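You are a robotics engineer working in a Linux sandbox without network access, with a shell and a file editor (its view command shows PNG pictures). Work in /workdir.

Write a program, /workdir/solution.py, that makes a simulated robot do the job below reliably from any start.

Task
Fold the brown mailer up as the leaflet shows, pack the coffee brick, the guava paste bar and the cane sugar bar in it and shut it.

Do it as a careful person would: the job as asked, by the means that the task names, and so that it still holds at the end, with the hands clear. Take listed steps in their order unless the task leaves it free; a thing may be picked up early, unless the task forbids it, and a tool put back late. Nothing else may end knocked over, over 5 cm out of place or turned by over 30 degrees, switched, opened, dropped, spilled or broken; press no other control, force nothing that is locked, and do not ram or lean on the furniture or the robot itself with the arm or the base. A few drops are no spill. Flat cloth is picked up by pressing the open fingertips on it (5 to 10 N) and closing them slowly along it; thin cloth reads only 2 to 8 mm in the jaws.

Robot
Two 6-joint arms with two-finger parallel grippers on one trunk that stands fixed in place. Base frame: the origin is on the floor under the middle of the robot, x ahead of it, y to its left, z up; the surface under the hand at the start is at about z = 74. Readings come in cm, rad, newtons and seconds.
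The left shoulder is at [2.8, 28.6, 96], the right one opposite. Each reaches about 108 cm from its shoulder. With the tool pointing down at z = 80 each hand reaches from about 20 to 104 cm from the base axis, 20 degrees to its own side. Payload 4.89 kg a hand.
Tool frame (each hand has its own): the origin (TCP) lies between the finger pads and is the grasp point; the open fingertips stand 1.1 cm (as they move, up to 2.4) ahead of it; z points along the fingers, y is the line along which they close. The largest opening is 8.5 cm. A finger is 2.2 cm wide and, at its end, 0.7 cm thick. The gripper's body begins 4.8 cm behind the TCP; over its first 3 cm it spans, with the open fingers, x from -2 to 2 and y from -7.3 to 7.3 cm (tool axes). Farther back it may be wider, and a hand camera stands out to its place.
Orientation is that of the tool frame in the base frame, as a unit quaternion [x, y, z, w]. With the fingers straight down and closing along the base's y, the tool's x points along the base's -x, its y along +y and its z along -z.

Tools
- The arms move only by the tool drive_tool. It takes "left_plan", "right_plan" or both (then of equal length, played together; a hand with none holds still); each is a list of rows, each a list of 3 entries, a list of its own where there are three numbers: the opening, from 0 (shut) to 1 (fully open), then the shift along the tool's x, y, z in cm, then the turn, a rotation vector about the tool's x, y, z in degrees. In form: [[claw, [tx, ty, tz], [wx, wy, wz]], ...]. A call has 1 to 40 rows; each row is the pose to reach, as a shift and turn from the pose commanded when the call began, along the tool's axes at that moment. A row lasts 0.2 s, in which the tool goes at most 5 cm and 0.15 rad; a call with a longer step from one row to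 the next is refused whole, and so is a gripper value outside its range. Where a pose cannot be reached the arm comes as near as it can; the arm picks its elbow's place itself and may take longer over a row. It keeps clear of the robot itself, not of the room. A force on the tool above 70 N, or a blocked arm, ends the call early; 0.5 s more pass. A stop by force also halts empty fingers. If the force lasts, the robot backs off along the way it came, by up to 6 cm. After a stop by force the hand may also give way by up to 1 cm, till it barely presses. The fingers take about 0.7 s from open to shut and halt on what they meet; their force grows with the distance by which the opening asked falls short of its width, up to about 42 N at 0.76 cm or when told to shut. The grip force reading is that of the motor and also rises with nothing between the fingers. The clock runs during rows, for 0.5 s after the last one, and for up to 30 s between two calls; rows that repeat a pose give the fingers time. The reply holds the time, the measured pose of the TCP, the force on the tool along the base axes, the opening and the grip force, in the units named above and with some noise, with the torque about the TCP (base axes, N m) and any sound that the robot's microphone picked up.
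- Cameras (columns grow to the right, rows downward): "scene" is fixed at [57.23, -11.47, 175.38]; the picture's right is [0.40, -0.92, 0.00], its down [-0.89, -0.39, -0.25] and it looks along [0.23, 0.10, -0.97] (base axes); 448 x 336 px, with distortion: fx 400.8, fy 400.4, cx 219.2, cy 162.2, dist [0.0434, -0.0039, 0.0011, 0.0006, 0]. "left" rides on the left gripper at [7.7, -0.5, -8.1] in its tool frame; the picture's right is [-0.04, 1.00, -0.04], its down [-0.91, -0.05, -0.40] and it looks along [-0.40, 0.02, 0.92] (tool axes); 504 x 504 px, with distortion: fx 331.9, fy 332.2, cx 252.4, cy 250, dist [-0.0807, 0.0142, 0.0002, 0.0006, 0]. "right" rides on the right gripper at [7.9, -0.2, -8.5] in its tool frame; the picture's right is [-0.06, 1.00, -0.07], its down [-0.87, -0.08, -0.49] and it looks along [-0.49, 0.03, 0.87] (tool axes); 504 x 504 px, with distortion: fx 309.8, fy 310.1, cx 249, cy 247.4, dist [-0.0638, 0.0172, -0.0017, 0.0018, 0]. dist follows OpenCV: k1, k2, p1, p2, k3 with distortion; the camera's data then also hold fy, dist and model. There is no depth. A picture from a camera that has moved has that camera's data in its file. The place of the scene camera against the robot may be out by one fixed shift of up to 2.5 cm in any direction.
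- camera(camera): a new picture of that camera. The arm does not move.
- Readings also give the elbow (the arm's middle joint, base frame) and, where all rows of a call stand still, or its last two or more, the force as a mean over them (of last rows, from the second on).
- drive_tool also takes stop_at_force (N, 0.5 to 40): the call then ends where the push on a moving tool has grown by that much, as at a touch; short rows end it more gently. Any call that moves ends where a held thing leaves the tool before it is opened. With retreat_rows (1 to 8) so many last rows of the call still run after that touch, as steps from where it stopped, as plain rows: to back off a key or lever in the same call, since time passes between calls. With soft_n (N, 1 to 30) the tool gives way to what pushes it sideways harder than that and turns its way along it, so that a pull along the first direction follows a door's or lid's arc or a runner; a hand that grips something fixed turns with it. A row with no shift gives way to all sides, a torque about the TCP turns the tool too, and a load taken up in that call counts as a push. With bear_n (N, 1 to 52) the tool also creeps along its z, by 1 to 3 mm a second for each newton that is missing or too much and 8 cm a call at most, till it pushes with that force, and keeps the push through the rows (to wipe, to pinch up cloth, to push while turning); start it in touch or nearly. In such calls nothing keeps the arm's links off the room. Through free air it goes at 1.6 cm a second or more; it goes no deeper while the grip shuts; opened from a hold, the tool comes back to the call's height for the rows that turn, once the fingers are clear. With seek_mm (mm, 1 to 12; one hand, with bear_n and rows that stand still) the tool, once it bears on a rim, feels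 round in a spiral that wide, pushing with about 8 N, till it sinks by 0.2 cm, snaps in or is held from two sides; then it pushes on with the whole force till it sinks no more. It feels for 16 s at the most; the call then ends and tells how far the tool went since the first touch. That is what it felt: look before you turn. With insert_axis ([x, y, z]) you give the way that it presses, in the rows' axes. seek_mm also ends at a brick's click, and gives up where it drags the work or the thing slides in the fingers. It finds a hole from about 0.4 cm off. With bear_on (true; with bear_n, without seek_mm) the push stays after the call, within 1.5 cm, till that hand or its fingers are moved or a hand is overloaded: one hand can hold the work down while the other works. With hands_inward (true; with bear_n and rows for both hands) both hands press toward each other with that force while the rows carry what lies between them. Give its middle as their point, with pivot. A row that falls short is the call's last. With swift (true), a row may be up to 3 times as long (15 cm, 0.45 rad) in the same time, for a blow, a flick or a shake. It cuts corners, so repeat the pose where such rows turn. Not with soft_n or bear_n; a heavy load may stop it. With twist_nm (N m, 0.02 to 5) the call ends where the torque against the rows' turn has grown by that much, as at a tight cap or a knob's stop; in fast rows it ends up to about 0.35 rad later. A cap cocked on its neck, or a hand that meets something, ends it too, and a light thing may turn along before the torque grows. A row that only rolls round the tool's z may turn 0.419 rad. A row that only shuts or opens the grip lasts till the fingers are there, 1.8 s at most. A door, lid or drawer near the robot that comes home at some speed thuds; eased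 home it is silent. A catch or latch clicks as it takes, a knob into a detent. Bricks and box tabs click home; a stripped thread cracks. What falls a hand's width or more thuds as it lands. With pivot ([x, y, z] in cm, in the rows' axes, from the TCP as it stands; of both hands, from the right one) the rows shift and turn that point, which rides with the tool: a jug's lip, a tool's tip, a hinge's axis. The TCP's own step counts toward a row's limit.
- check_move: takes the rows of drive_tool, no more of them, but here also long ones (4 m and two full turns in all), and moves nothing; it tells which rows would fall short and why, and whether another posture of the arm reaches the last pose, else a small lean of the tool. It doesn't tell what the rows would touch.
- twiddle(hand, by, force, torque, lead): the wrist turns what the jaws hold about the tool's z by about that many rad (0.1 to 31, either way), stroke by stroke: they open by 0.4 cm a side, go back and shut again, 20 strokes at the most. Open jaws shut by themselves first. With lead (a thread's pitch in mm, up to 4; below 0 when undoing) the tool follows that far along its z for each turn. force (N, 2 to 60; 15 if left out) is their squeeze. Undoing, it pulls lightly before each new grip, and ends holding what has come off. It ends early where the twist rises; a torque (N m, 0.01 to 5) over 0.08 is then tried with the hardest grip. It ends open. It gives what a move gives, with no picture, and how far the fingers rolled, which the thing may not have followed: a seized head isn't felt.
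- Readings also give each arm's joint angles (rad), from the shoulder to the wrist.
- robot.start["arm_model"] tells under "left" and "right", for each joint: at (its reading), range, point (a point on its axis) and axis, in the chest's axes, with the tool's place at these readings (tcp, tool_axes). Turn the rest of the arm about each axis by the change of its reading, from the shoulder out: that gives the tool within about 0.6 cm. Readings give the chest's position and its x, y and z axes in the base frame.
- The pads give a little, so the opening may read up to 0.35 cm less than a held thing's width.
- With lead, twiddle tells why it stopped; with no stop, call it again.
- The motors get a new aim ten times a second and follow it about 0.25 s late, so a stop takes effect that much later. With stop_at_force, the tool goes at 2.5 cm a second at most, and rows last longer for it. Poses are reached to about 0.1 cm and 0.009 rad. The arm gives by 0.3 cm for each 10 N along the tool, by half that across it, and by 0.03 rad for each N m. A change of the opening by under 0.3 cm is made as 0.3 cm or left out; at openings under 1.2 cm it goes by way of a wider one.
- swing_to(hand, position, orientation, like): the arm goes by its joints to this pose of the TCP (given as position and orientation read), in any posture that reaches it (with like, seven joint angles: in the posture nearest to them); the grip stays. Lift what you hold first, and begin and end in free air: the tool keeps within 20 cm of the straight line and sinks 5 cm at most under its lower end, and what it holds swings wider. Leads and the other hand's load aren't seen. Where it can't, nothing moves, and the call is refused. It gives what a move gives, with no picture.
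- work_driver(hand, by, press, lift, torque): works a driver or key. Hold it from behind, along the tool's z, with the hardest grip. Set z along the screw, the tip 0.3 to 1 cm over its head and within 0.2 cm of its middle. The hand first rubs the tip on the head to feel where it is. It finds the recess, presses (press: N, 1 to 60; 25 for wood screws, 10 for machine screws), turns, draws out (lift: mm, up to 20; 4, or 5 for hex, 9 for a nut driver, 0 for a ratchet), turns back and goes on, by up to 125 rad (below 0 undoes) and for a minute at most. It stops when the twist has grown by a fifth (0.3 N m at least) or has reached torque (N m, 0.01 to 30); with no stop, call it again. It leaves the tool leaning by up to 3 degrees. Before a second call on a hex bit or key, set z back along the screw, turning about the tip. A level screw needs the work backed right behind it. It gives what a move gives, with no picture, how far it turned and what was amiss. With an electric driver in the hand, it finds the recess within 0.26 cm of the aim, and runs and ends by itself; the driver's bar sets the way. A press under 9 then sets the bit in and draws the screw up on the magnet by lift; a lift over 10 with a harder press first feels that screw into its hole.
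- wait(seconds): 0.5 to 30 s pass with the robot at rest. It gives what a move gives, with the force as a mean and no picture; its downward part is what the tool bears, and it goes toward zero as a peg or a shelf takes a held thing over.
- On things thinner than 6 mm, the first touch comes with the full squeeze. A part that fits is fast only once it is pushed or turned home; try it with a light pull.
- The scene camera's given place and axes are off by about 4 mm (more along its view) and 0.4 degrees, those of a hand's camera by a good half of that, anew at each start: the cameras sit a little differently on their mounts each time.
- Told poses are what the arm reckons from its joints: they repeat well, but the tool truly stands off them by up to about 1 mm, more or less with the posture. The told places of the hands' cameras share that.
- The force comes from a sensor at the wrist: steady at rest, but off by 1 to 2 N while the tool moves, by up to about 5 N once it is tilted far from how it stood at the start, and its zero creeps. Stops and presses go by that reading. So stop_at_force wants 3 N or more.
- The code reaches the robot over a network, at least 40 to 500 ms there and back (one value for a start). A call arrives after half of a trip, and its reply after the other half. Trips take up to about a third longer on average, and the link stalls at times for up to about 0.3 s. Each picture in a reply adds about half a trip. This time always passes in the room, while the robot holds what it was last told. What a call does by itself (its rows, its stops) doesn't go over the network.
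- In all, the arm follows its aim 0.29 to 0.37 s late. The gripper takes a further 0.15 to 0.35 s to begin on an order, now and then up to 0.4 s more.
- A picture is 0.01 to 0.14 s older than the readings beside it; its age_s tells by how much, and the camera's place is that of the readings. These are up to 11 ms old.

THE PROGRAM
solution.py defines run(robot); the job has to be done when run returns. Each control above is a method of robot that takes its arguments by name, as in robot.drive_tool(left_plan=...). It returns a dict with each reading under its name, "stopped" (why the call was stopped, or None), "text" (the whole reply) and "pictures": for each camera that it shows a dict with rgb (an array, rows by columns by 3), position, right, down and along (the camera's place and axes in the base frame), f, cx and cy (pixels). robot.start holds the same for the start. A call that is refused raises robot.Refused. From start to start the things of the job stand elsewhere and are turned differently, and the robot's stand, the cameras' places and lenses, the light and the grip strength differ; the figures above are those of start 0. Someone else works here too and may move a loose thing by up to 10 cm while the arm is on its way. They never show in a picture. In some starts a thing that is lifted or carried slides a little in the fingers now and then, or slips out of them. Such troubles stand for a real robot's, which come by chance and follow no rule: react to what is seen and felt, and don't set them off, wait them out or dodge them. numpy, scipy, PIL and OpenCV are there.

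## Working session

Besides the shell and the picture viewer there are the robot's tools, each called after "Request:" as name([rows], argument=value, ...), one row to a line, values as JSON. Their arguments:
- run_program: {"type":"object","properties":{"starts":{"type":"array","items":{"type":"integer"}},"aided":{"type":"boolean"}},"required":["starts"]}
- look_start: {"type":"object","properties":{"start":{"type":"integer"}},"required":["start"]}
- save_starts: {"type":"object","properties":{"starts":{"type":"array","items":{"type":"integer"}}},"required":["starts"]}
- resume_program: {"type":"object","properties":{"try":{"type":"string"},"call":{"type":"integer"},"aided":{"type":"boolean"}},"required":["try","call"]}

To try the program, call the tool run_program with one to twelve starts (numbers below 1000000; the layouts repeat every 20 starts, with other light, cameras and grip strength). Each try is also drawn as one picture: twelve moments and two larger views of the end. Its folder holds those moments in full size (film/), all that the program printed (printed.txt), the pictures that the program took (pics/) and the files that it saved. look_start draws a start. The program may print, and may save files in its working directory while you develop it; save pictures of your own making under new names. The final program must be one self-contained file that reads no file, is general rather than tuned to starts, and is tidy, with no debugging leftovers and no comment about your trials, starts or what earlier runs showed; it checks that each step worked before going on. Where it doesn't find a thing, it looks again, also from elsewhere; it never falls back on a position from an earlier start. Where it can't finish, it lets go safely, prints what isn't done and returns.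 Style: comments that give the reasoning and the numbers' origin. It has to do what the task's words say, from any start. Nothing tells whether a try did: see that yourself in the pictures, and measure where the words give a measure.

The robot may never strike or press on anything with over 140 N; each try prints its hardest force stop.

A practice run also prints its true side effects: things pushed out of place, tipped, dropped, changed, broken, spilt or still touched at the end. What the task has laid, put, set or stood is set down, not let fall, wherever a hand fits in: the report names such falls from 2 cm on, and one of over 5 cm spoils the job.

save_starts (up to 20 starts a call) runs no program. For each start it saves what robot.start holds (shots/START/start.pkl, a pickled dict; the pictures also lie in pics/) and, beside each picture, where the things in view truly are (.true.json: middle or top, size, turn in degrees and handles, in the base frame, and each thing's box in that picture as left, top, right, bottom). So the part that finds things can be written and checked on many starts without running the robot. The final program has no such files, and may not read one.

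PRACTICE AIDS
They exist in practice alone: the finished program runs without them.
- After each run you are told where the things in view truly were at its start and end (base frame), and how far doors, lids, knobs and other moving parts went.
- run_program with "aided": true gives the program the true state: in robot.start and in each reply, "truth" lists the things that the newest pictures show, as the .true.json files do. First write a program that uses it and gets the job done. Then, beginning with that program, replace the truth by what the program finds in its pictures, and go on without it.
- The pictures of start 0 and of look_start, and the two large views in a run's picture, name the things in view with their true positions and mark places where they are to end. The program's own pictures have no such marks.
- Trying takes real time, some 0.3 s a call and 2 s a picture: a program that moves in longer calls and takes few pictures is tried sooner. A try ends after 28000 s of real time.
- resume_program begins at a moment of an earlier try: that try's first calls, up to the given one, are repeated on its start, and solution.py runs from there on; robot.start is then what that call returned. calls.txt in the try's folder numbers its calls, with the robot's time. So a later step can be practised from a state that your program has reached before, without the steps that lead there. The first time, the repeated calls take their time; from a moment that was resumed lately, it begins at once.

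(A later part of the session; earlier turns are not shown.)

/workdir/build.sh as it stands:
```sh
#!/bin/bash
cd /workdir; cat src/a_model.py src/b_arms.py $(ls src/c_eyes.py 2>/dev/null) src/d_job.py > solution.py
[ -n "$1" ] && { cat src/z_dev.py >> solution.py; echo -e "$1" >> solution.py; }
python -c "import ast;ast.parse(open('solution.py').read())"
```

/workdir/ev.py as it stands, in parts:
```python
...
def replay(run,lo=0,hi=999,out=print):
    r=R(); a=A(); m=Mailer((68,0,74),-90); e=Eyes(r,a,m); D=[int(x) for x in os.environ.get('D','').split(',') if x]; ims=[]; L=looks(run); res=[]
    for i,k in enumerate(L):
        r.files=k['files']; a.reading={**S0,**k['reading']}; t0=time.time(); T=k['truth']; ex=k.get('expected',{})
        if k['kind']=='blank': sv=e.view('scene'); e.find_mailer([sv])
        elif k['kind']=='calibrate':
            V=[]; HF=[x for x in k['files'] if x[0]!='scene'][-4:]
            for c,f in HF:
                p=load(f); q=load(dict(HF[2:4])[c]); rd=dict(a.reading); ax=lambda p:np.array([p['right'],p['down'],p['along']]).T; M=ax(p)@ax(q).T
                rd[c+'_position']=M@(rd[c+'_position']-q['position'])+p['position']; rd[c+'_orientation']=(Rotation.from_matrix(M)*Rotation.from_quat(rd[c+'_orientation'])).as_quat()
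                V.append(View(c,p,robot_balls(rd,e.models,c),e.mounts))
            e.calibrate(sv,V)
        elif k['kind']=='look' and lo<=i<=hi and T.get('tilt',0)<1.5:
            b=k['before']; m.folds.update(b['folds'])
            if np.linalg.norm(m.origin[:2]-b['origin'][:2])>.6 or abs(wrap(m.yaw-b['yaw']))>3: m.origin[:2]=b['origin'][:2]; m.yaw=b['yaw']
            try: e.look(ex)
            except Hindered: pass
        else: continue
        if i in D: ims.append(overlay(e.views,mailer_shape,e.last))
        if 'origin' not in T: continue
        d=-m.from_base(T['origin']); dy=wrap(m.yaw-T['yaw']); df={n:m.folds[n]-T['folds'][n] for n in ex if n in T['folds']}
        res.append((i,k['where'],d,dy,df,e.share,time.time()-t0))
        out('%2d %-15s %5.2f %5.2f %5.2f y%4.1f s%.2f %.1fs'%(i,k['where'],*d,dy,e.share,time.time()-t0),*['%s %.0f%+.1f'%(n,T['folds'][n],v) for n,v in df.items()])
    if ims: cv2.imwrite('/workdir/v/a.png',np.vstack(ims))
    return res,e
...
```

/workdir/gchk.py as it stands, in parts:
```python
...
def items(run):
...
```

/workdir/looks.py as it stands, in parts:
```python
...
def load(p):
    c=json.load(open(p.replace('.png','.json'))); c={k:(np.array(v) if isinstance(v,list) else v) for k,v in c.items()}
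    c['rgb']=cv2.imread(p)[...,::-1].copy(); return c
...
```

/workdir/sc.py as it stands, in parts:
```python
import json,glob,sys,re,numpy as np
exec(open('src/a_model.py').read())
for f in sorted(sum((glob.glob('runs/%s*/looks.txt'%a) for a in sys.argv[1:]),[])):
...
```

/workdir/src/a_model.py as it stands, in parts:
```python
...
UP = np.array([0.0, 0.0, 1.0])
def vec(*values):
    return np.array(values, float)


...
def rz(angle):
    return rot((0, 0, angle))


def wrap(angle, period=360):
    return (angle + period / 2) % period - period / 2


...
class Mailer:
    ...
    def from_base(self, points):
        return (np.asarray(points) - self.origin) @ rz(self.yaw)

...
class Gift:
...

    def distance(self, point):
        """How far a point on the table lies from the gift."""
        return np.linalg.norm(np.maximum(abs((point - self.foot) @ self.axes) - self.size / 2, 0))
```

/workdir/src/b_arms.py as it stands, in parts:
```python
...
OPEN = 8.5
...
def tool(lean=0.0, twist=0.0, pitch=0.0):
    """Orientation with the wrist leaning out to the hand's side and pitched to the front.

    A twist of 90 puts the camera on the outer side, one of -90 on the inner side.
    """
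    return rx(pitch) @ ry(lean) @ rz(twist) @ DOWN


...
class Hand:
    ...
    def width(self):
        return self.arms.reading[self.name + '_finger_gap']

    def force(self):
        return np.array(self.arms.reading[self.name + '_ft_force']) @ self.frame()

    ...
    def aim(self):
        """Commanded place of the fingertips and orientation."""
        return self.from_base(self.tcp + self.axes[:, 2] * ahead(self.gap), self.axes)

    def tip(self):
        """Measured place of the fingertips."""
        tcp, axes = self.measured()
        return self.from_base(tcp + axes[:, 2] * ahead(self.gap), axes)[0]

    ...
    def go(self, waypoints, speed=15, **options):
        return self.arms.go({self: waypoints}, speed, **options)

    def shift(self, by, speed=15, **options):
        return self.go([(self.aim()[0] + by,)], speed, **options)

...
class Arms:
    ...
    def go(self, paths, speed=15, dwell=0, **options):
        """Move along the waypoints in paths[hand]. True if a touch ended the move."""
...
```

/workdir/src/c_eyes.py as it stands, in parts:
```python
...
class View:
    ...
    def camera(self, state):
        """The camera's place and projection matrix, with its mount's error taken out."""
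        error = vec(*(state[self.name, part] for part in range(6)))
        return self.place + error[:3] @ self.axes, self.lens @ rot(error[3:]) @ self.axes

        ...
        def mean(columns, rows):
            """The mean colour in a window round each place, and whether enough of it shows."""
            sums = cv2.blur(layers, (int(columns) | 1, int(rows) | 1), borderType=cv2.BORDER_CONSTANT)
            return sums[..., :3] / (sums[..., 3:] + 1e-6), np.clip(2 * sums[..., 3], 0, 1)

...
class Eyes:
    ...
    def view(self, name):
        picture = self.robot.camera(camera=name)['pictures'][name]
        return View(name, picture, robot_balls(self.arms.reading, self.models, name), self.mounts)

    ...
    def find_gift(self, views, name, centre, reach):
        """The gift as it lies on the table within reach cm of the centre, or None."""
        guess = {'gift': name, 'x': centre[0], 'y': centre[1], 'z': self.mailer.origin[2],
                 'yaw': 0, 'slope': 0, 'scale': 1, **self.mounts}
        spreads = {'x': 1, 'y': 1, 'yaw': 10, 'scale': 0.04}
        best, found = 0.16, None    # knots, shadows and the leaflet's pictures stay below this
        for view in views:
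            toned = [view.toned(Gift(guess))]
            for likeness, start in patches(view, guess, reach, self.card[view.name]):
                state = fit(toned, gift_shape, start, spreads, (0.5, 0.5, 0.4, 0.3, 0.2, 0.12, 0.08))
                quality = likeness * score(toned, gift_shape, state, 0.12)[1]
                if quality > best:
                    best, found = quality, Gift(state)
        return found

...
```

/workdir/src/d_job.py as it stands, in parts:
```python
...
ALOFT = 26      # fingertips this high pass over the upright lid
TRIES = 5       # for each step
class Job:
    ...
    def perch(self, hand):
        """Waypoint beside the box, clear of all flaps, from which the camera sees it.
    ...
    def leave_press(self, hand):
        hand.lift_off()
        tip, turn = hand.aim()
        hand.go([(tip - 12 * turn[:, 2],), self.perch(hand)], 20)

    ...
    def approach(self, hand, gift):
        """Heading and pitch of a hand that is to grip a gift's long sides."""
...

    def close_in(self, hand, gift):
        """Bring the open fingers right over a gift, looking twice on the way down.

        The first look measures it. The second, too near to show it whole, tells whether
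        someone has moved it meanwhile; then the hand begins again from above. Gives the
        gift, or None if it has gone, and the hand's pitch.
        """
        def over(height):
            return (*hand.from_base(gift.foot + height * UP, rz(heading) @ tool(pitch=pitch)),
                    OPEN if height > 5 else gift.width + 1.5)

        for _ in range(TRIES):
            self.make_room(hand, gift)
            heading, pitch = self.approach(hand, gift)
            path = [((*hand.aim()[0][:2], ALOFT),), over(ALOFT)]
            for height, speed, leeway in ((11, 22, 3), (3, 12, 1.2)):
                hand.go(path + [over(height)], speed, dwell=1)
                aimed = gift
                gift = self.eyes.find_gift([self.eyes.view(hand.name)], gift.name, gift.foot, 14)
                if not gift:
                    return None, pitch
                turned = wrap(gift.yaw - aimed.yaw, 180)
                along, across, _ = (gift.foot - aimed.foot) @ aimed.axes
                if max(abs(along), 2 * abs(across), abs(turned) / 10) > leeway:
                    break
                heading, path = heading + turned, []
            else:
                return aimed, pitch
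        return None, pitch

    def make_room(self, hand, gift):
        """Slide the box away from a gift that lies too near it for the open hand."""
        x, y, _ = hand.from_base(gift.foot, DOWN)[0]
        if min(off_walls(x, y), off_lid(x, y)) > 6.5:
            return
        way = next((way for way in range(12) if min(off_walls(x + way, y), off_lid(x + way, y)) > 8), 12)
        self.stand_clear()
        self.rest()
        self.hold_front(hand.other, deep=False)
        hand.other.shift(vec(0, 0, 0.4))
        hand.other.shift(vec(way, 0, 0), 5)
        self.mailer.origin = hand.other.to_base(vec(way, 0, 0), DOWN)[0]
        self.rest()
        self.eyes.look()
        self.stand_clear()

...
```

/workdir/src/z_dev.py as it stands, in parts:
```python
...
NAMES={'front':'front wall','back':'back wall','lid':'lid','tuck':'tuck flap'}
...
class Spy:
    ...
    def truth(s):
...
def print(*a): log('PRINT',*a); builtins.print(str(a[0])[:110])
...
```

```bash
cd /workdir && cat ed.py && python3 - <<'EOF'
s=open('src/c_eyes.py').read()
s=s.replace("best, found = 0.16, None    # knots, shadows and the leaflet's pictures stay below this","best, found = 0.09, None    # knots and shadows stay about this low; a gift gives 0.2 to 0.6")
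open('src/c_eyes.py','w').write(s)

s=open('src/a_model.py').read()
s=s.replace('''    def distance(self, point):
        """How far a point on the table lies from the gift."""''','''    def offset(self, other):
        """How far off another sighting is: along it, twice that across, 1 cm for 10 degrees."""
        along, across, _ = (other.foot - self.foot) @ self.axes
        return max(abs(along), 2 * abs(across), abs(wrap(other.yaw - self.yaw, 180)) / 10)

    def distance(self, point):
        """How far a point on the table lies from the gift."""''')
open('src/a_model.py','w').write(s)

s=open('src/d_job.py').read()
a=s.index("    def close_in(self, hand, gift):"); b=s.index("    def make_room(self")
s=s[:a]+'''    def close_in(self, hand, gift):
        """Bring the open fingers right over a gift, looking twice on the way down.

        The first look measures it. The second is too near for that and only tells whether
        someone has moved it meanwhile; then the hand goes up and measures it again. Gives
        the gift, or None if it has gone, and the hand's pitch.
        """
        def over(height):
            return (*hand.from_base(gift.foot + height * UP, rz(heading) @ tool(pitch=pitch)),
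                    OPEN if height > 5 else gift.width + 1.5)

        def sight(path, speed):
            hand.go(path, speed, dwell=1)
            return self.eyes.find_gift([self.eyes.view(hand.name)], gift.name, gift.foot, 14)

        before = None
        for _ in range(TRIES):
            self.make_room(hand, gift)
            heading, pitch = self.approach(hand, gift)
            aimed, gift = gift, sight([((*hand.aim()[0][:2], ALOFT),), over(ALOFT), over(11)], 22)
            if not gift:
                break
            if aimed.offset(gift) < 3:
                heading += wrap(gift.yaw - aimed.yaw, 180)
                near = sight([over(3)], 12)
                # Measured twice at the same place, it was the near look that was wrong.
                if near and gift.offset(near) < 1.2 or before and gift.offset(before) < 0.6:
                    return gift, pitch
                before, gift = gift, near or gift
        return None, pitch

'''+s[b:]
open('src/d_job.py','w').write(s)
EOF
time python3 gchk.py 042 043 045 050 2>&1 | grep -A2 "^far\|^near"
```

```text
"""from ed import *: put(file, text) replaces methods/functions of the same name (or inserts after `after`), drop(file, names), sub(file, old, new)"""
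import re,ast
def _span(src,name,cls=None):
    for n in ast.walk(ast.parse(src)):
        if isinstance(n,(ast.Module,ast.ClassDef)) and (cls is None or getattr(n,'name',None)==cls):
            for m in n.body:
                if isinstance(m,(ast.FunctionDef,ast.ClassDef)) and m.name==name: return min([m.lineno]+[d.lineno for d in m.decorator_list])-1,m.end_lineno
def put(f,text,after=None,cls=None):
    f='/workdir/src/'+f; text=text.strip('\n'); ind=re.match(' *',text).group()
    for block in re.split(r'\n+(?=%s(?:def|class) )'%ind,text):
        src=open(f).read(); L=src.split('\n'); name=re.match(r' *(?:def|class) (\w+)',block).group(1); s=_span(src,name,cls)
        if s: L[s[0]:s[1]]=block.split('\n')
        else: e=_span(src,after,cls)[1]; L[e:e]=['']*(1 if ind else 2)+block.split('\n')
        open(f,'w').write('\n'.join(L)); after=name
def drop(f,*names):
    f='/workdir/src/'+f
    for name in names:
        src=open(f).read(); L=src.split('\n'); a,b=_span(src,name)
        while b<len(L)-1 and not L[b].strip(): b+=1
        del L[a:b]; open(f,'w').write('\n'.join(L))
def sub(f,old,new):
    f='/workdir/src/'+f; s=open(f).read(); assert s.count(old)==1,(s.count(old),old); open(f,'w').write(s.replace(old,new))
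far coffee 44 median 0.41 worst bad 0.07
   043_start234 25 q0.22 l0.50 s0.43 bad0.00
   043_start234 37 q0.23 l0.50 s0.47 bad0.00
--
far guava  34 median 0.63 worst bad 0.00
   045_start244 37 q0.39 l0.54 s0.71 bad0.00
   042_start210 32 q0.42 l0.57 s0.73 bad0.00
--
far cane s 36 median 0.63 worst bad 0.00
   045_start244 42 q0.29 l0.45 s0.64 bad0.00
   043_start226 35 q0.36 l0.50 s0.72 bad0.00
--
near coffee 44 median 0.28 worst bad 0.12
   050_start1002 38 q0.15 l0.54 s0.29 bad0.00
   050_start1002 26 q0.15 l0.54 s0.29 bad0.00
--
near guava  34 median 0.59 worst bad 0.25
   042_start212 36 q0.11 l0.29 s0.39 bad0.05
   043_start239 31 q0.30 l0.50 s0.60 bad0.00
--
near cane s 36 median 0.58 worst bad 0.27
   045_start244 43 q0.23 l0.36 s0.64 bad0.14
   045_start245 37 q0.25 l0.50 s0.50 bad0.00
real	0m38.675s
user	1m14.745s
sys	0m0.390s
```

View /workdir/runs/049_start1003/film.png

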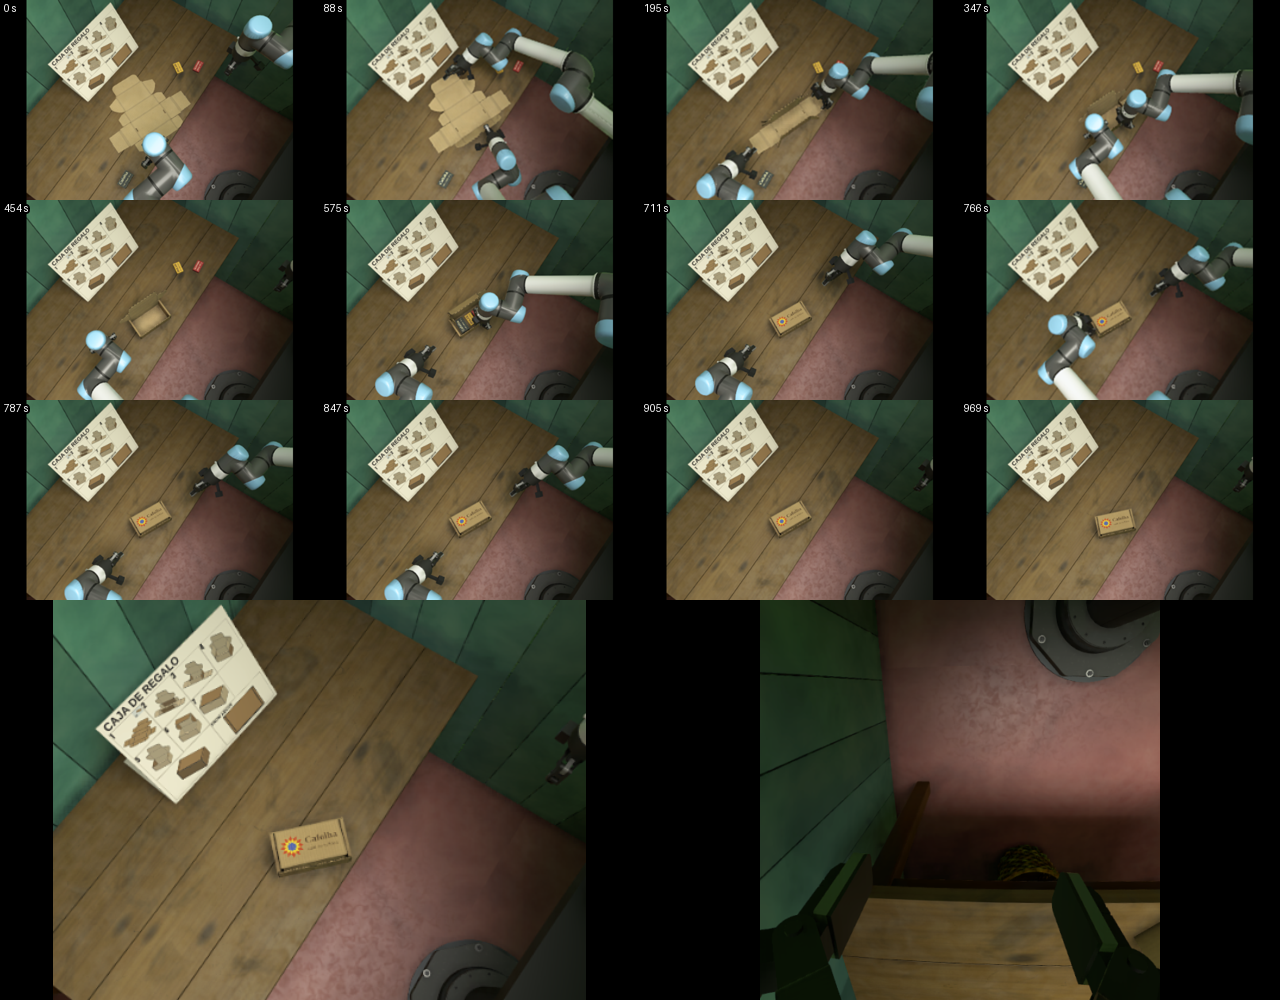

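```bash
cd /workdir && ls runs/049_start1003; cat runs/049_start1003/printed.txt; wc -l runs/049_start1003/calls.txt; ls runs/049_start1003/pics | grep png | tail -70 | tr '\n' ' '
```

```text
calls.txt
film
film.png
pics
printed.txt
solution.py
Trouble: a wing did not stay in.
Trouble: the lid did not stay shut.
Trouble: the lid did not stay shut.
Trouble: the lid did not stay shut.
Trouble: the lid did not stay shut.
Trouble: the mailer is no longer where it was.
Not done: shutting the lid.
468 runs/049_start1003/calls.txt
300_left.png 301_right.png 314_scene.png 315_left.png 316_right.png 320_scene.png 321_left.png 322_right.png 328_scene.png 330_scene.png 331_left.png 332_right.png 333_scene.png 334_left.png 335_right.png 343_scene.png 344_left.png 345_right.png 348_scene.png 349_left.png 350_right.png 358_scene.png 359_left.png 360_right.png 364_scene.png 365_left.png 366_right.png 381_scene.png 382_left.png 383_right.png 388_scene.png 390_scene.png 391_left.png 392_right.png 394_scene.png 395_left.png 396_right.png 411_scene.png 412_left.png 413_right.png 418_scene.png 420_scene.png 421_left.png 422_right.png 424_scene.png 425_left.png 426_right.png 441_scene.png 442_left.png 443_right.png 448_scene.png 450_scene.png 451_left.png 452_right.png 454_scene.png 455_left.png 456_right.png 471_scene.png 472_left.png 473_right.png 478_scene.png 480_scene.png 481_left.png 482_right.png 484_scene.png 485_left.png 486_right.png 500_scene.png 501_left.png 502_right.png 
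```

```bash
cd /workdir && cat > pv.py <<'EOF'
"""pv.py RUN H n n n ... : montage of program pictures by number (rows of 3)"""
import sys,cv2,glob,numpy as np
H=int(sys.argv[2]); T=[]
for n in sys.argv[3:]:
    f=glob.glob('/workdir/runs/%s/pics/%03d_*.png'%(sys.argv[1],int(n)))[0]; m=cv2.imread(f)
    m=np.clip(m*(110/m.mean()),0,255).astype(np.uint8)
    if 'scene' in f: h,w=m.shape[:2]; m=m[h//2-90:h//2+130,w//2-120:w//2+100]
    m=cv2.resize(m,(H,H),interpolation=cv2.INTER_CUBIC); cv2.putText(m,f.split('/')[-1],(3,15),0,.5,(0,255,255),1); T.append(m)
N=1700//H
while len(T)%N: T.append(T[0]*0)
cv2.imwrite('/workdir/v/a.png',np.vstack([np.hstack(T[i:i+N]) for i in range(0,len(T),N)]))
EOF
python3 pv.py 049_start1003 420 321 322 344 345 365 366 382 383
```

```text
(no output)
```

View /workdir/v/a.png

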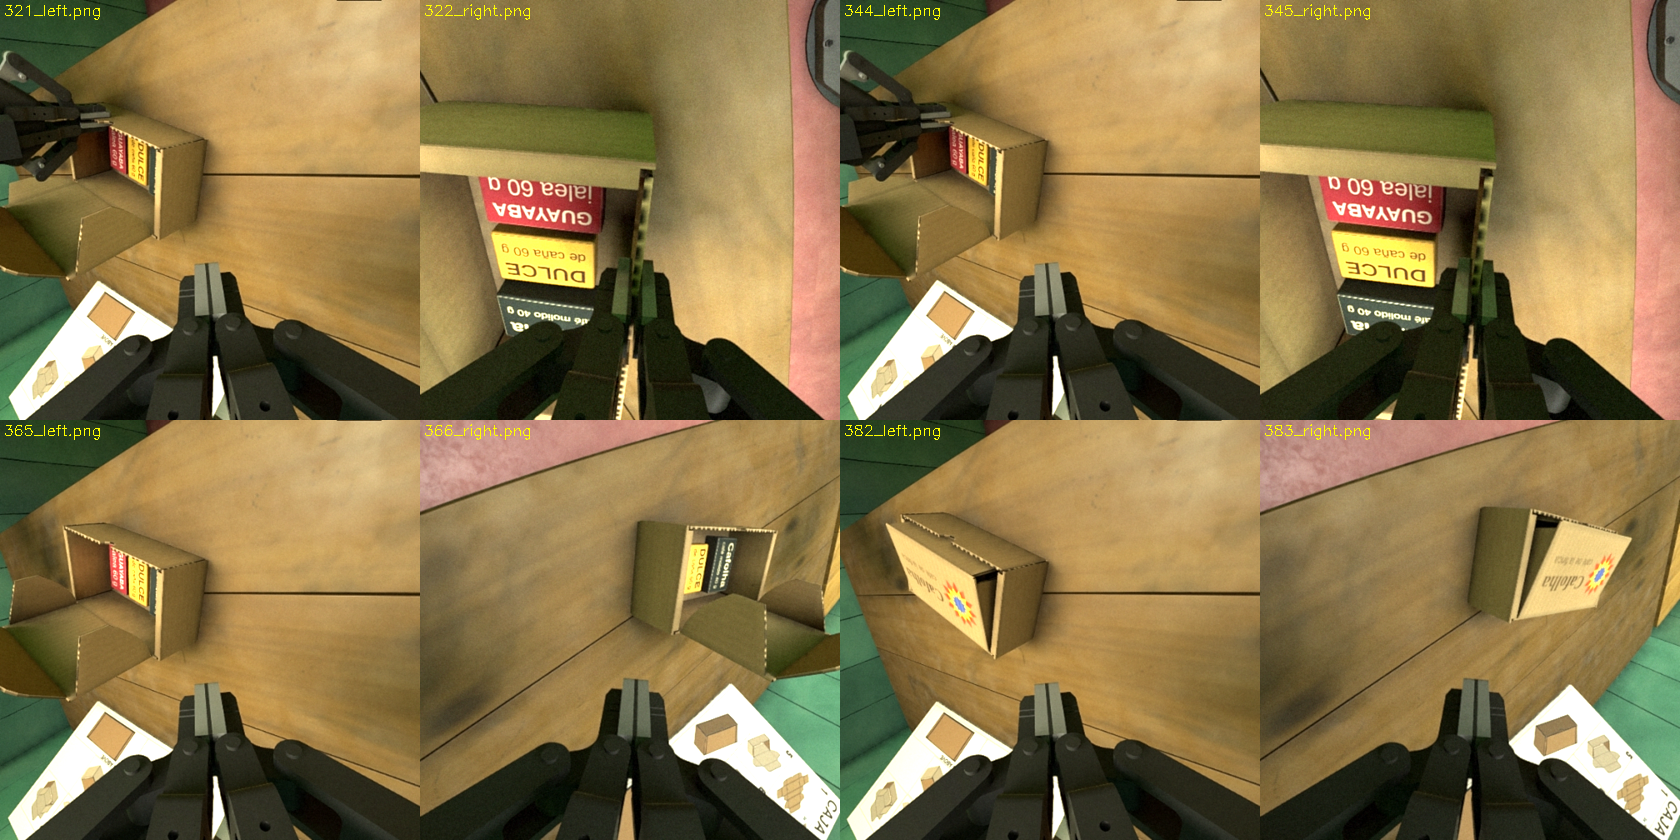

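```bash
cd /workdir && sed -n 335,368p runs/049_start1003/calls.txt | cut -c1-260; for r in 050_start1003 050_start1012 045_start240 045_start241; do echo $r; sed -n '/STEP.*shut_lid/,$p' runs/$r/log.txt | cut -c1-170; done
```

```text
335 670.3 s drive_tool
336 674.8 s drive_tool
337 681.1 s drive_tool
338 688.7 s drive_tool
339 693.2 s drive_tool
340 694.4 s drive_tool
341 696.0 s drive_tool
342 701.0 s drive_tool
343 702.5 s drive_tool
344 704.6 s drive_tool
345 708.9 s drive_tool
346 710.7 s drive_tool
347 710.8 s camera
348 710.9 s camera
349 710.9 s camera
350 713.7 s drive_tool
351 715.4 s drive_tool
352 718.5 s drive_tool
353 719.7 s drive_tool
354 719.7 s camera
355 723.8 s drive_tool
356 723.9 s camera
357 724.0 s camera
358 724.0 s camera
359 726.5 s drive_tool
360 726.6 s camera
361 726.7 s camera
362 726.7 s camera
363 731.5 s drive_tool
364 733.6 s drive_tool
365 738.1 s drive_tool
366 743.8 s drive_tool
367 751.3 s drive_tool
368 755.9 s drive_tool
050_start1003
STEP 303 shut_lid t=606
  304 leave_front:2 l 2.72 -5.15 4.10 F0 0 0 g2.19
  305 leave_front:3 l 21.56 -4.34 15.13 F0 0 -2 g0.00 wing+=96
  306 rest:4 l 21.57 -4.34 15.13 F0 0 -2 g0.00 r 22.00 2.12 15.05 F-1 -1 0 g0.00
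 L 309 shut_lid:9 s0.66  err -0.00 -0.02 -0.02 y-0.1  tuck=40 wing+=96
  310 shut_lid:10 l 9.70 -1.03 7.81 F1 0 -1 g5.17
  311 press:3 l 9.68 -0.98 6.54 F0 -3 21 g5.32
  312 shut_lid:23 r 2.08 5.60 24.21 F0 -1 0 g5.56
  313 shut_lid:24 r 2.04 3.98 14.70 F0 -3 5 g4.85 lid=6 tuck=117
  314 shut_lid:25 r 2.02 -1.88 9.04 F-1 -4 6 g4.96 lid=59 tuck=112
  315 shut_lid:34 r 2.00 -6.56 6.59 F-1 1 2 g8.52 lid=85 tuck=95
  316 shut_lid:36 r 1.98 -6.60 5.71 F-1 -1 2 g8.52 lid=92 tuck=88 !! TOUCH
  317 shut_lid:37 r 2.00 -6.51 8.71 F-1 -1 -1 g8.52
  318 shut_lid:38 r 22.00 2.22 14.87 F-1 -1 0 g0.00 back=91
  319 leave_press:1 l 9.61 -1.08 7.46 F0 1 -1 g5.17 !! LEFT
  320 leave_press:1 l 9.64 -1.00 9.89 F0 0 -2 g5.17
  321 leave_press:3 l 21.76 -4.19 14.95 F0 1 -1 g0.00
  322 rest:4 l 21.75 -4.19 14.94 F1 1 -1 g0.00 r 22.06 2.02 15.01 F-1 -1 0 g0.00
 L 325 shut_lid:40 s0.64  err -0.03 0.01 -0.02 y-0.0  lid 89/91 tuck 87/88
PRINT The mailer is folded, packed and shut.
050_start1012
STEP 338 shut_lid t=661
  339 leave_front:2 r 2.98 -5.07 4.12 F0 1 0 g2.19
  340 leave_front:3 r 21.06 -6.80 15.12 F-1 3 0 g0.00 wing-=95
  341 rest:4 l 21.97 1.99 14.95 F0 -3 1 g0.00 r 21.05 -6.79 15.10 F-2 3 0 g0.00
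 L 344 shut_lid:9 s0.58  err 0.10 -0.02 0.21 y-0.3  tuck=42 wing-=95
  345 shut_lid:10 r 9.79 -1.01 7.75 F0 2 0 g5.12
  346 press:3 r 9.83 -0.92 6.25 F-3 -2 22 g5.32
  347 shut_lid:23 l 2.01 5.45 24.17 F1 -1 2 g5.53
  348 shut_lid:24 l 2.02 3.91 14.55 F1 -1 6 g4.79 lid=5 tuck=115
  349 shut_lid:25 l 1.99 -1.96 8.85 F0 -4 5 g4.96 lid=60 tuck=110
  350 shut_lid:34 l 2.05 -6.61 6.46 F-1 0 3 g8.52 lid=85 tuck=95
  351 shut_lid:36 l 1.99 -6.67 5.55 F0 -2 3 g8.52 lid=92 tuck=88 !! TOUCH
  352 shut_lid:37 l 1.94 -6.61 8.44 F-1 -2 -1 g8.52
  353 shut_lid:38 l 22.01 2.03 14.89 F-1 -3 2 g0.00 back=91
  354 leave_press:1 r 9.73 -1.01 7.32 F0 1 -1 g5.12 !! LEFT
  355 leave_press:1 r 9.86 -0.95 9.55 F-1 1 0 g5.12
  356 leave_press:3 r 21.00 -6.84 15.05 F-1 4 0 g0.00
  357 rest:4 l 21.95 2.06 15.00 F0 -3 0 g0.00 r 20.99 -6.82 15.05 F-1 3 -1 g0.00
 L 360 shut_lid:40 s0.62  err 0.06 0.03 0.21 y-0.3  lid 91/91 tuck 93/88
PRINT The mailer is folded, packed and shut.
045_start240
STEP 318 shut_lid t=721
  319 leave_front:2 r 2.88 -5.18 4.01 F0 0 0 g2.20
  320 leave_front:3 r 21.89 1.78 15.11 F0 1 3 g0.00 wing-=97
  321 rest:4 l 21.98 1.92 14.93 F0 0 -1 g0.00 r 21.89 1.78 15.11 F0 1 2 g0.00
 L 324 shut_lid:9 s0.62  err 0.09 0.08 0.13 y0.1  wing-=97
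  325 shut_lid:10 r 9.68 -1.14 7.69 F0 0 2 g5.16
  326 press:3 r 9.72 -0.95 6.42 F1 -3 22 g5.64
  327 shut_lid:23 l 2.02 5.51 24.10 F1 0 0 g5.52
  328 shut_lid:24 l 2.07 3.92 14.51 F1 0 5 g4.76 lid=6 tuck=118
  329 shut_lid:25 l 2.09 -1.88 8.80 F1 -2 6 g5.04 lid=60 tuck=113
  330 shut_lid:34 l 2.12 -6.59 6.38 F1 0 0 g8.52 lid=86 tuck=94 !! LEFT
  331 shut_lid:34 l 1.94 -6.53 6.39 F1 0 0 g8.52
  332 shut_lid:36 l 1.95 -6.54 5.58 F1 1 1 g8.52 lid=92 tuck=88 !! TOUCH
  333 shut_lid:37 l 1.89 -6.58 8.54 F1 1 -1 g8.52
  334 shut_lid:38 l 22.01 1.99 14.79 F1 0 -1 g0.00
  335 leave_press:1 r 9.66 -1.12 7.41 F0 0 1 g5.04 !! LEFT
  336 leave_press:1 r 9.69 -0.98 9.64 F0 0 1 g5.04
  337 leave_press:3 r 22.04 1.84 14.86 F0 1 2 g0.00
  338 rest:4 l 21.98 2.05 14.99 F1 0 -1 g0.00 r 22.03 1.85 14.87 F0 1 2 g0.00
 L 341 shut_lid:40 s0.63  err 0.11 0.06 0.13 y-0.1  lid 89/91 tuck 90/88
PRINT The mailer is folded, packed and shut.
045_start241
STEP 354 shut_lid t=746
  355 leave_front:2 l 2.66 -5.18 3.92 F0 0 0 g2.18
  356 leave_front:3 l 21.94 1.30 14.94 F1 0 0 g0.00 wing+=96
  357 rest:4 l 21.93 1.28 14.92 F1 0 0 g0.00 r 21.95 2.07 15.02 F1 0 1 g0.00
 L 360 shut_lid:9 s0.59  err 0.04 0.07 0.01 y-0.1  tuck=39 wing+=96
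  361 shut_lid:10 l 9.59 -1.09 7.60 F1 0 0 g5.14
  362 press:3 l 9.60 -1.02 6.59 F1 -4 23 g5.25
  363 shut_lid:23 r 1.85 5.40 24.16 F1 0 0 g5.55
  364 shut_lid:24 (l 9.58 -1.00 6.59 F2 -1 22 g5.25 r 1.89 3.86 14.65 F1 -2 6 g4.88 lid=7 tuck=119
  365 shut_lid:25 r 1.95 -1.95 8.82 F3 -3 8 g4.92 lid=61 tuck=112
  366 shut_lid:34 r 1.94 -6.67 6.43 F2 2 2 g8.51 lid=86 tuck=94
  367 shut_lid:36 r 1.92 -6.62 5.69 F2 -1 3 g8.55 lid=92 tuck=88 !! TOUCH
  368 shut_lid:37 r 1.94 -6.61 8.63 F1 1 0 g8.51
  369 shut_lid:38 r 21.95 2.16 14.85 F2 0 1 g0.00
  370 leave_press:1 l 9.66 -1.16 7.74 F0 0 0 g5.92 !! LEFT
  371 leave_press:1 l 9.63 -0.98 9.91 F1 1 0 g5.11
  372 leave_press:3 l 22.06 1.37 14.96 F0 0 1 g0.00
  373 rest:4 l 22.04 1.37 14.98 F0 0 1 g0.00 r 22.05 2.00 14.98 F1 0 1 g0.00
 L 376 shut_lid:40 s0.63  err -0.03 0.07 0.01 y-0.1  lid 91/91 tuck 94/88
PRINT The mailer is folded, packed and shut.
```

```bash
cd /workdir && cat x_room.py; sed -n 325,336p runs/049_start1003/calls.txt; grep -h "shut_lid:36\|shut_lid:37" runs/04[2-8]*/log.txt | cut -c1-100 | awk '{print}' | head -80; python3 - <<'EOF'
import json,glob
for f in glob.glob('/workdir/shots/3/pics/*scene*.true.json'):
    d=json.load(open(f))
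    for t in (d if isinstance(d,list) else d.get('things',d)):
        if 'lid' in t['name'] or 'tuck' in t['name'] or t['name']=='brown mailer': print(t)
EOF
```

```text
def xmove(self,name,where):
    """stage: carry a gift to where() (base foot, yaw)"""
    views=next(self.lookouts()); gift=self.eyes.find_gift(views,name,self.mailer.origin,60)
    x=self.mailer.from_base(gift.foot)[0]; hand=max(self.arms.hands,key=lambda h:h.side*x)
    foot,yaw=where(self,np.sign(x),views)
    gift,pitch=self.close_in(hand,gift); (x,y,_),turn=hand.aim()
    hand.go([((x,y,.6),)]); hand.set_gap(gift.width-.8)
    p=hand.from_base(foot,DOWN)[0]; t2=rz(wrap(yaw-gift.yaw,180)*hand.side)@turn
    way=STAGE_WAY(self,hand,p)
    hand.go([((x,y,4),),(p+way+(0,0,4),t2),(p+way+(0,0,.8),)],10); hand.go([(p+(0,0,.65),)],stop_at_force=6)
    hand.set_gap(gift.width+.6); hand.go([(hand.aim()[0]+(0,0,2.3),),(p+way+(0,0,4),),(p+way+(0,0,26),)])
    self.stand_clear(); self.eyes.view('scene'); self.rest(); self.eyes.look()
def STAGE_WAY(self,hand,p): return vec(4,0,0) if abs(p[1])<7 else vec(0,-4,0) if p[0]<10 else vec(0,0,0)
def beside(self,sg,views): return self.mailer.to_base(vec(14.3*sg,-3,0)),self.mailer.yaw
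def infront(self,sg,views): return self.mailer.to_base(vec(6*sg,-10.2,0)),self.mailer.yaw+90
def nextto(other):
    def f(self,sg,views):
        g=self.eyes.find_gift(views,other,self.mailer.origin,60); c=[g.foot+g.axes[:,1]*s*(g.width/2+3.3+.25) for s in(1,-1)]
        return max(c,key=lambda p:np.linalg.norm(p-self.mailer.origin)),g.yaw+90
    return f
_steps=RealJob.steps
def steps(s):
    L=_steps(s); k=[w for w,*_ in L].index('packing the coffee brick')
    def stage():
        o=s.mailer.origin
        if abs(o[0]-61.7)<1.2 and abs(s.mailer.yaw+78)<6: xmove(s,'cane sugar bar',nextto('guava paste bar')); xmove(s,'coffee brick',beside)
        else: xmove(s,'guava paste bar',infront)
    return L[:k]+[('stage',stage)]+L[k:]
RealJob.steps=steps
TRIES=4
325 653.7 s camera
326 653.7 s camera
327 653.8 s camera
328 657.1 s drive_tool
329 662.5 s drive_tool
330 663.4 s drive_tool
331 663.4 s camera
332 663.5 s camera
333 663.6 s camera
334 668.2 s drive_tool
335 670.3 s drive_tool
336 674.8 s drive_tool
  316 shut_lid:36 r 2.11 -6.48 5.49 F1 2 2 g8.51 lid=92 tuck=88 !! TOUCH
  317 shut_lid:37 r 1.99 -6.49 8.46 F1 1 2 g8.51
  347 shut_lid:36 r 2.03 -6.44 5.80 F0 -1 1 g8.53 lid=92 tuck=88 !! TOUCH
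  348 shut_lid:37 r 2.08 -6.51 8.75 F-1 -1 -1 g8.53
  316 shut_lid:36 r 2.12 -6.57 5.83 F1 0 2 g8.53 lid=92 tuck=88 !! TOUCH
  317 shut_lid:37 r 2.01 -6.53 8.78 F0 1 0 g8.53
  316 shut_lid:36 r 2.10 -6.62 5.55 F1 -1 1 g8.55 lid=92 tuck=88 !! TOUCH
  317 shut_lid:37 r 2.01 -6.58 8.46 F1 0 -2 g8.53
  352 shut_lid:36 r 2.03 -6.65 5.51 F0 -2 2 g8.53 lid=92 tuck=88 !! TOUCH
  353 shut_lid:37 r 2.08 -6.59 8.45 F0 -1 0 g8.47
  320 shut_lid:36 r 2.11 -6.53 5.71 F0 1 -2 g8.52 lid=92 tuck=88 !! TOUCH
  321 shut_lid:37 r 2.10 -6.53 8.68 F-1 2 -3 g8.52
  358 shut_lid:36 l 2.03 -6.52 5.76 F-1 -1 3 g8.53 lid=92 tuck=88 !! TOUCH
  359 shut_lid:37 l 2.00 -6.55 8.65 F0 1 0 g8.53
  313 shut_lid:36 r 1.97 -6.62 5.82 F2 -2 2 g8.52 lid=92 tuck=88 !! TOUCH
  314 shut_lid:37 r 2.00 -6.58 8.77 F1 -1 0 g8.52
  313 shut_lid:36 l 1.95 -6.65 5.63 F0 0 1 g8.53 lid=92 tuck=88 !! TOUCH
  314 shut_lid:37 l 1.99 -6.64 8.58 F1 0 0 g8.53
  366 shut_lid:36 r 2.08 -6.46 5.64 F0 0 1 g8.54 lid=92 tuck=88 !! TOUCH
  367 shut_lid:37 r 1.95 -6.53 8.58 F0 1 -1 g8.50
  328 shut_lid:36 r 2.16 -6.62 5.77 F0 0 2 g8.51 lid=92 tuck=88 !! TOUCH
  329 shut_lid:37 r 2.07 -6.54 8.75 F0 -1 -1 g8.47
  313 shut_lid:36 l 2.10 -6.69 5.70 F-1 0 2 g8.52 lid=92 tuck=88 !! TOUCH
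  314 shut_lid:37 l 2.01 -6.63 8.69 F-1 1 -2 g8.52
  326 shut_lid:36 l 2.03 -6.53 5.72 F-2 -1 4 g8.53 lid=92 tuck=88 !! TOUCH
  327 shut_lid:37 l 2.08 -6.61 8.66 F-2 1 1 g8.47
  313 shut_lid:36 r 2.06 -6.58 5.74 F0 1 3 g8.52 lid=92 tuck=88 !! TOUCH
  314 shut_lid:37 r 2.00 -6.57 8.68 F0 0 0 g8.47
  311 shut_lid:36 l 1.95 -6.55 5.69 F0 0 3 g8.52 lid=92 tuck=88 !! TOUCH
  312 shut_lid:37 l 1.92 -6.44 8.62 F0 -1 0 g8.52
  408 shut_lid:36 r 2.03 -6.55 5.59 F1 -2 2 g8.51 lid=92 tuck=88 !! TOUCH
  409 shut_lid:37 r 2.09 -6.52 8.57 F0 -2 -1 g8.47
  350 shut_lid:36 r 2.06 -6.59 5.70 F0 1 3 g8.52 lid=92 tuck=88 !! TOUCH
  351 shut_lid:37 r 2.10 -6.52 8.63 F-1 1 -1 g8.52
  311 shut_lid:36 l 2.11 -6.61 5.61 F0 0 3 g8.57 lid=92 tuck=88 !! TOUCH
  312 shut_lid:37 l 2.09 -6.62 8.50 F0 0 0 g8.52
  312 shut_lid:36 r 2.03 -6.65 5.64 F1 -3 2 g8.50 lid=92 tuck=88 !! TOUCH
  313 shut_lid:37 r 2.03 -6.57 8.52 F1 -2 -1 g8.50
  332 shut_lid:36 r 2.06 -6.63 5.61 F0 1 2 g8.50 lid=92 tuck=88 !! TOUCH
  333 shut_lid:37 r 2.01 -6.56 8.56 F0 1 -1 g8.46
  352 shut_lid:36 r 1.99 -6.58 5.61 F1 -2 2 g8.51 lid=92 tuck=88 !! TOUCH
  353 shut_lid:37 r 2.00 -6.58 8.53 F0 -1 -1 g8.51
  318 shut_lid:36 r 2.07 -6.55 5.53 F2 -1 0 g8.52 lid=92 tuck=88 !! TOUCH
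  319 shut_lid:37 r 2.05 -6.52 8.40 F2 0 -2 g8.48
  332 shut_lid:36 l 1.95 -6.54 5.58 F1 1 1 g8.52 lid=92 tuck=88 !! TOUCH
  333 shut_lid:37 l 1.89 -6.58 8.54 F1 1 -1 g8.52
  367 shut_lid:36 r 1.92 -6.62 5.69 F2 -1 3 g8.55 lid=92 tuck=88 !! TOUCH
  368 shut_lid:37 r 1.94 -6.61 8.63 F1 1 0 g8.51
  339 shut_lid:36 r 2.05 -6.62 5.85 F-1 -1 3 g8.56 lid=92 tuck=88 !! TOUCH
  340 shut_lid:37 r 2.04 -6.57 8.79 F0 0 0 g8.52
  316 shut_lid:36 r 2.04 -6.60 5.70 F2 -1 2 g8.56 lid=92 tuck=88 !! TOUCH
  317 shut_lid:37 r 1.94 -6.55 8.68 F0 -1 -1 g8.52
  313 shut_lid:36 l 2.06 -6.66 5.70 F-1 -1 2 g8.52 lid=92 tuck=88 !! TOUCH
  314 shut_lid:37 l 2.03 -6.61 8.68 F0 0 -2 g8.47
  332 shut_lid:36 r 2.06 -6.54 5.64 F1 -3 4 g8.51 lid=92 tuck=88 !! TOUCH
  333 shut_lid:37 r 1.98 -6.59 8.63 F1 -1 0 g8.51
  352 shut_lid:36 r 2.03 -6.62 5.71 F0 0 2 g8.53 lid=92 tuck=88 !! TOUCH
  353 shut_lid:37 r 1.98 -6.64 8.63 F0 1 0 g8.53
  350 shut_lid:36 r 2.00 -6.63 5.61 F-1 -1 3 g8.51 lid=92 tuck=88 !! TOUCH
  351 shut_lid:37 r 1.97 -6.56 8.58 F-2 0 0 g8.51
  350 shut_lid:36 r 2.02 -6.51 5.67 F0 0 0 g8.52 lid=92 tuck=88 !! TOUCH
  351 shut_lid:37 r 2.12 -6.56 8.53 F0 1 -2 g8.52
  351 shut_lid:36 r 2.10 -6.54 5.78 F0 -2 3 g8.57 lid=92 tuck=88 !! TOUCH
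  352 shut_lid:37 r 2.08 -6.50 8.78 F-1 0 -1 g8.53
  366 shut_lid:36 l 1.94 -6.63 5.71 F2 0 2 g8.52 lid=92 tuck=88 !! TOUCH
  367 shut_lid:37 l 1.95 -6.57 8.62 F1 0 -1 g8.47
  353 shut_lid:36 r 2.06 -6.62 5.63 F0 1 0 g8.52 lid=92 tuck=88 !! TOUCH
  354 shut_lid:37 r 2.06 -6.50 8.57 F-1 1 -2 g8.47
  400 shut_lid:36 l 1.99 -6.59 5.57 F0 -2 1 g8.56 lid=92 tuck=88 !! TOUCH
  401 shut_lid:37 l 2.04 -6.58 8.54 F1 -1 -1 g8.51
  390 shut_lid:36 l 1.99 -6.65 5.66 F0 -1 4 g8.55 lid=92 tuck=88 !! TOUCH
  391 shut_lid:37 l 2.03 -6.67 8.56 F0 0 0 g8.52
{'name': 'brown mailer', 'centre': [76.0, 3.3, 73.2], 'size': [18.6, 10.3, 0.3], 'yaw': -107.0, 'tilt': 0, 'foot_top_z': [73.0, 73.3], 'box': [201, 151, 266, 212]}
```

```bash
cd /workdir && cat > x_lid.py <<'EOF'

def truth_job(robot,folds={}):
    spy=Spy(robot); job=Job(spy)
    for c in('scene','left','right'): spy.camera(c)
    t=spy.truth(); job.mailer.origin=vec(*t['origin']); job.mailer.yaw=t['yaw']; job.folds.update(t['folds'])
    print(t['origin'],t['yaw']); builtins.print({k:round(v,1) for k,v in t['folds'].items()})
    for n,g in t['gifts'].items(): builtins.print(n,job.mailer.from_base(g['centre']),wrap(g['yaw']-job.mailer.yaw),g['tilt'],g['size'])
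    for h in job.arms.hands: builtins.print(h.name,h.tip(),h.force(),h.width())
    return spy,job
def run(robot):
    spy,job=truth_job(robot); w=job.arms.right
    def say(tag):
        r=spy.camera('right'); T={t['name']:t for t in r['truth']}
        builtins.print(tag,w.tip(),w.force(),*['%s=%.1f'%(k,T['brown mailer '+NAMES[k]]['now']) for k in('lid','tuck','back','front','wing+','wing-') if 'brown mailer '+NAMES[k] in T])
    w.shift(-2*UP,2,stop_at_force=8); say('press')
    for i in range(3): w.shift(1*UP,4); say('up')
    w.go([((10,-4,14),),job.perch(w)],20); say('away')
    job.leave_press(w.other); say('holder away')
EOF
./build.sh "$(cat x_lid.py)"
```

```text
(no output)
```

Request:
resume_program(try="049_start1003", call=339, aided=true)

```text
start 1003: the program ran to its end; ended at 710 s after 16 calls; force stops 0; side effects: none; picture: runs/051_start1003/film.png
truly, at the start (base frame, cm): brown mailer middle [76.0, 3.3, 73.2], turned -107.0 degrees; coffee brick middle [67.0, 33.6, 74.1], turned -82.0 degrees; brown mailer inside top [76.4, 3.2, 73.3], turned -107.0 degrees; guava paste bar middle [74.9, -37.0, 73.8], turned -80.0 degrees; cane sugar bar middle [83.0, -29.4, 73.9], turned -29.0 degrees; brown mailer left front ear middle [71.3, 16.4, 73.2], turned to -0.0 degrees (shut 90.0, open 0.0); brown mailer front wall middle [67.9, 5.7, 73.2], turned to 0.0 degrees (shut 90.0, open 0.0); brown mailer left outer wall middle [79.6, 15.4, 73.2], turned to -0.0 degrees (shut 90.0, open 0.0); brown mailer left wall top middle [80.6, 18.8, 73.2], turned to -0.0 degrees (shut 90.0, open 0.0); brown mailer left inner wall middle [81.6, 22.2, 73.2], turned to -0.0 degrees (shut 90.0, open 0.0); brown mailer right front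 ear middle [64.8, -5.1, 73.2], turned to -0.0 degrees (shut 90.0, open 0.0); brown mailer left back ear middle [87.1, 11.7, 73.2], turned to 0.0 degrees (shut 90.0, open 0.0); brown mailer back wall middle [84.0, 0.9, 73.2], turned to -0.0 degrees (shut 90.0, open 0.0); brown mailer right outer wall middle [72.4, -8.8, 73.2], turned to -0.0 degrees (shut 90.0, open 0.0); brown mailer right wall top middle [71.4, -12.2, 73.2], turned to -0.0 degrees (shut 90.0, open 0.0); brown mailer right inner wall middle [70.4, -15.6, 73.2], turned to -0.0 degrees (shut 90.0, open 0.0)
truly, at the end (base frame, cm): brown mailer middle [75.9, 3.4, 73.2], turned -111.0 degrees; coffee brick middle [77.7, 7.9, 74.4], turned -23.0 degrees; brown mailer right wall top middle [72.7, -5.0, 79.7], turned to 85.1 degrees (shut 90.0, open 0.0); brown mailer left wall top middle [79.2, 11.8, 79.7], turned to 94.5 degrees (shut 90.0, open 0.0); brown mailer right lid wing middle [72.7, -3.9, 78.6], turned to 95.2 degrees (shut 90.0, open 0.0); brown mailer right outer wall middle [72.6, -5.3, 76.5], turned to 89.6 degrees (shut 90.0, open 0.0); brown mailer left front ear middle [76.5, 12.8, 76.3], turned to 89.5 degrees (shut 90.0, open 0.0); brown mailer left lid wing middle [78.4, 10.7, 78.7], turned to 100.8 degrees (shut 90.0, open 0.0); brown mailer left outer wall middle [79.3, 12.1, 76.5], turned to 89.6 degrees (shut 90.0, open 0.0); brown mailer lid middle [76.1, 3.3, 80.9], turned to 74.7 degrees (shut 90.0, open 0.0); brown mailer tuck flap middle [71.5, 5.1, 79.3], turned to 101.7 degrees (shut 90.0, open 0.0); brown mailer front wall middle [71.1, 5.3, 76.4], turned to 89.4 degrees (shut 90.0, open 0.0); brown mailer back wall middle [80.7, 1.6, 76.5], turned to 91.0 degrees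 (shut 90.0, open 0.0)
truly, parts that move: brown mailer left front ear turns from 90 (shut) to 0 (open) degrees: -0 at the start, -70.5 to 163.7 on the way, 89.5 at the end; brown mailer front wall turns from 90 (shut) to 0 (open) degrees: 0 at the start, 0 to 160.5 on the way, 89.4 at the end; brown mailer left outer wall turns from 90 (shut) to 0 (open) degrees: -0 at the start, -0 to 90.4 on the way, 89.6 at the end; brown mailer left wall top turns from 90 (shut) to 0 (open) degrees: -0 at the start, -0.4 to 96.5 on the way, 94.5 at the end; brown mailer left inner wall turns from 90 (shut) to 0 (open) degrees: -0 at the start, -0 to 109.1 on the way, 84.8 at the end; brown mailer right front ear turns from 90 (shut) to 0 (open) degrees: -0 at the start, -70.5 to 166.3 on the way, 89.4 at the end; brown mailer left back ear turns from 90 (shut) to 0 (open) degrees: 0 at the start, -76.4 to 161.6 on the way, 89.5 at the end; brown mailer back wall turns from 90 (shut) to 0 (open) degrees: -0 at the start, -0 to 162.1 on the way, 91 at the end
[75.9, 3.5, 73.05]
{'front': 89.4, 'back': 91.2, 'lid': 75.1, 'tuck': 101.6, 'outer+': 89.6, 'top+': 85.1, 'inner+': 94.2, 'front ear+': 89.4, 'wing+': 95.2, 'outer-': 89.6, 'top-': 94.6, 'inner-': 84.8, 'front ear-': 89.5, 'back ear-': 89.5, 'wing-': 101.2}
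coffee brick [-4.85  0.09  1.35] 88.75964828835049 0 [7.6, 4.7, 2.1]
guava paste bar [5.   0.08 1.05] 89.75964828835049 0 [6.6, 3.8, 1.6]
cane sugar bar [0.53 0.31 1.15] 89.75964828835049 0 [6.2, 3.8, 1.6]
left [ 9.94 -1.13  6.39] [ 1.16 -4.83 21.1 ] 5.32
right [ 2.3  -5.32  7.29] [ 1.28  8.19 14.4 ] 8.57
press [ 2.28 -5.3   7.25] [-1.61  1.42  1.1 ] lid=75.0 tuck=101.6 back=91.2 front=89.4 wing+=95.2 wing-=101.9
up [ 2.33 -5.34  8.15] [-1.17 -0.87 -0.7 ] lid=74.9 tuck=101.7 back=91.2 front=89.4 wing+=95.2 wing-=101.8
up [ 2.22 -5.31  9.07] [-1.32 -1.03 -0.5 ] lid=74.8 tuck=101.7 back=91.1 front=89.4 wing+=95.2 wing-=101.1
up [ 2.25 -5.26 10.07] [-1.24 -0.68 -0.8 ] lid=74.8 tuck=101.7 back=91.1 front=89.4 wing+=95.2 wing-=100.8
away [21.95  2.14 14.76] [-1.6  -1.14  0.3 ] lid=74.7 tuck=101.7 back=91.0 front=89.4 wing+=95.2 wing-=100.8
holder away [21.92  2.17 14.73] [-1.82 -1.12 -0.1 ] lid=74.7 tuck=101.7 back=91.0 front=89.4 wing+=95.2 wing-=100.8
```

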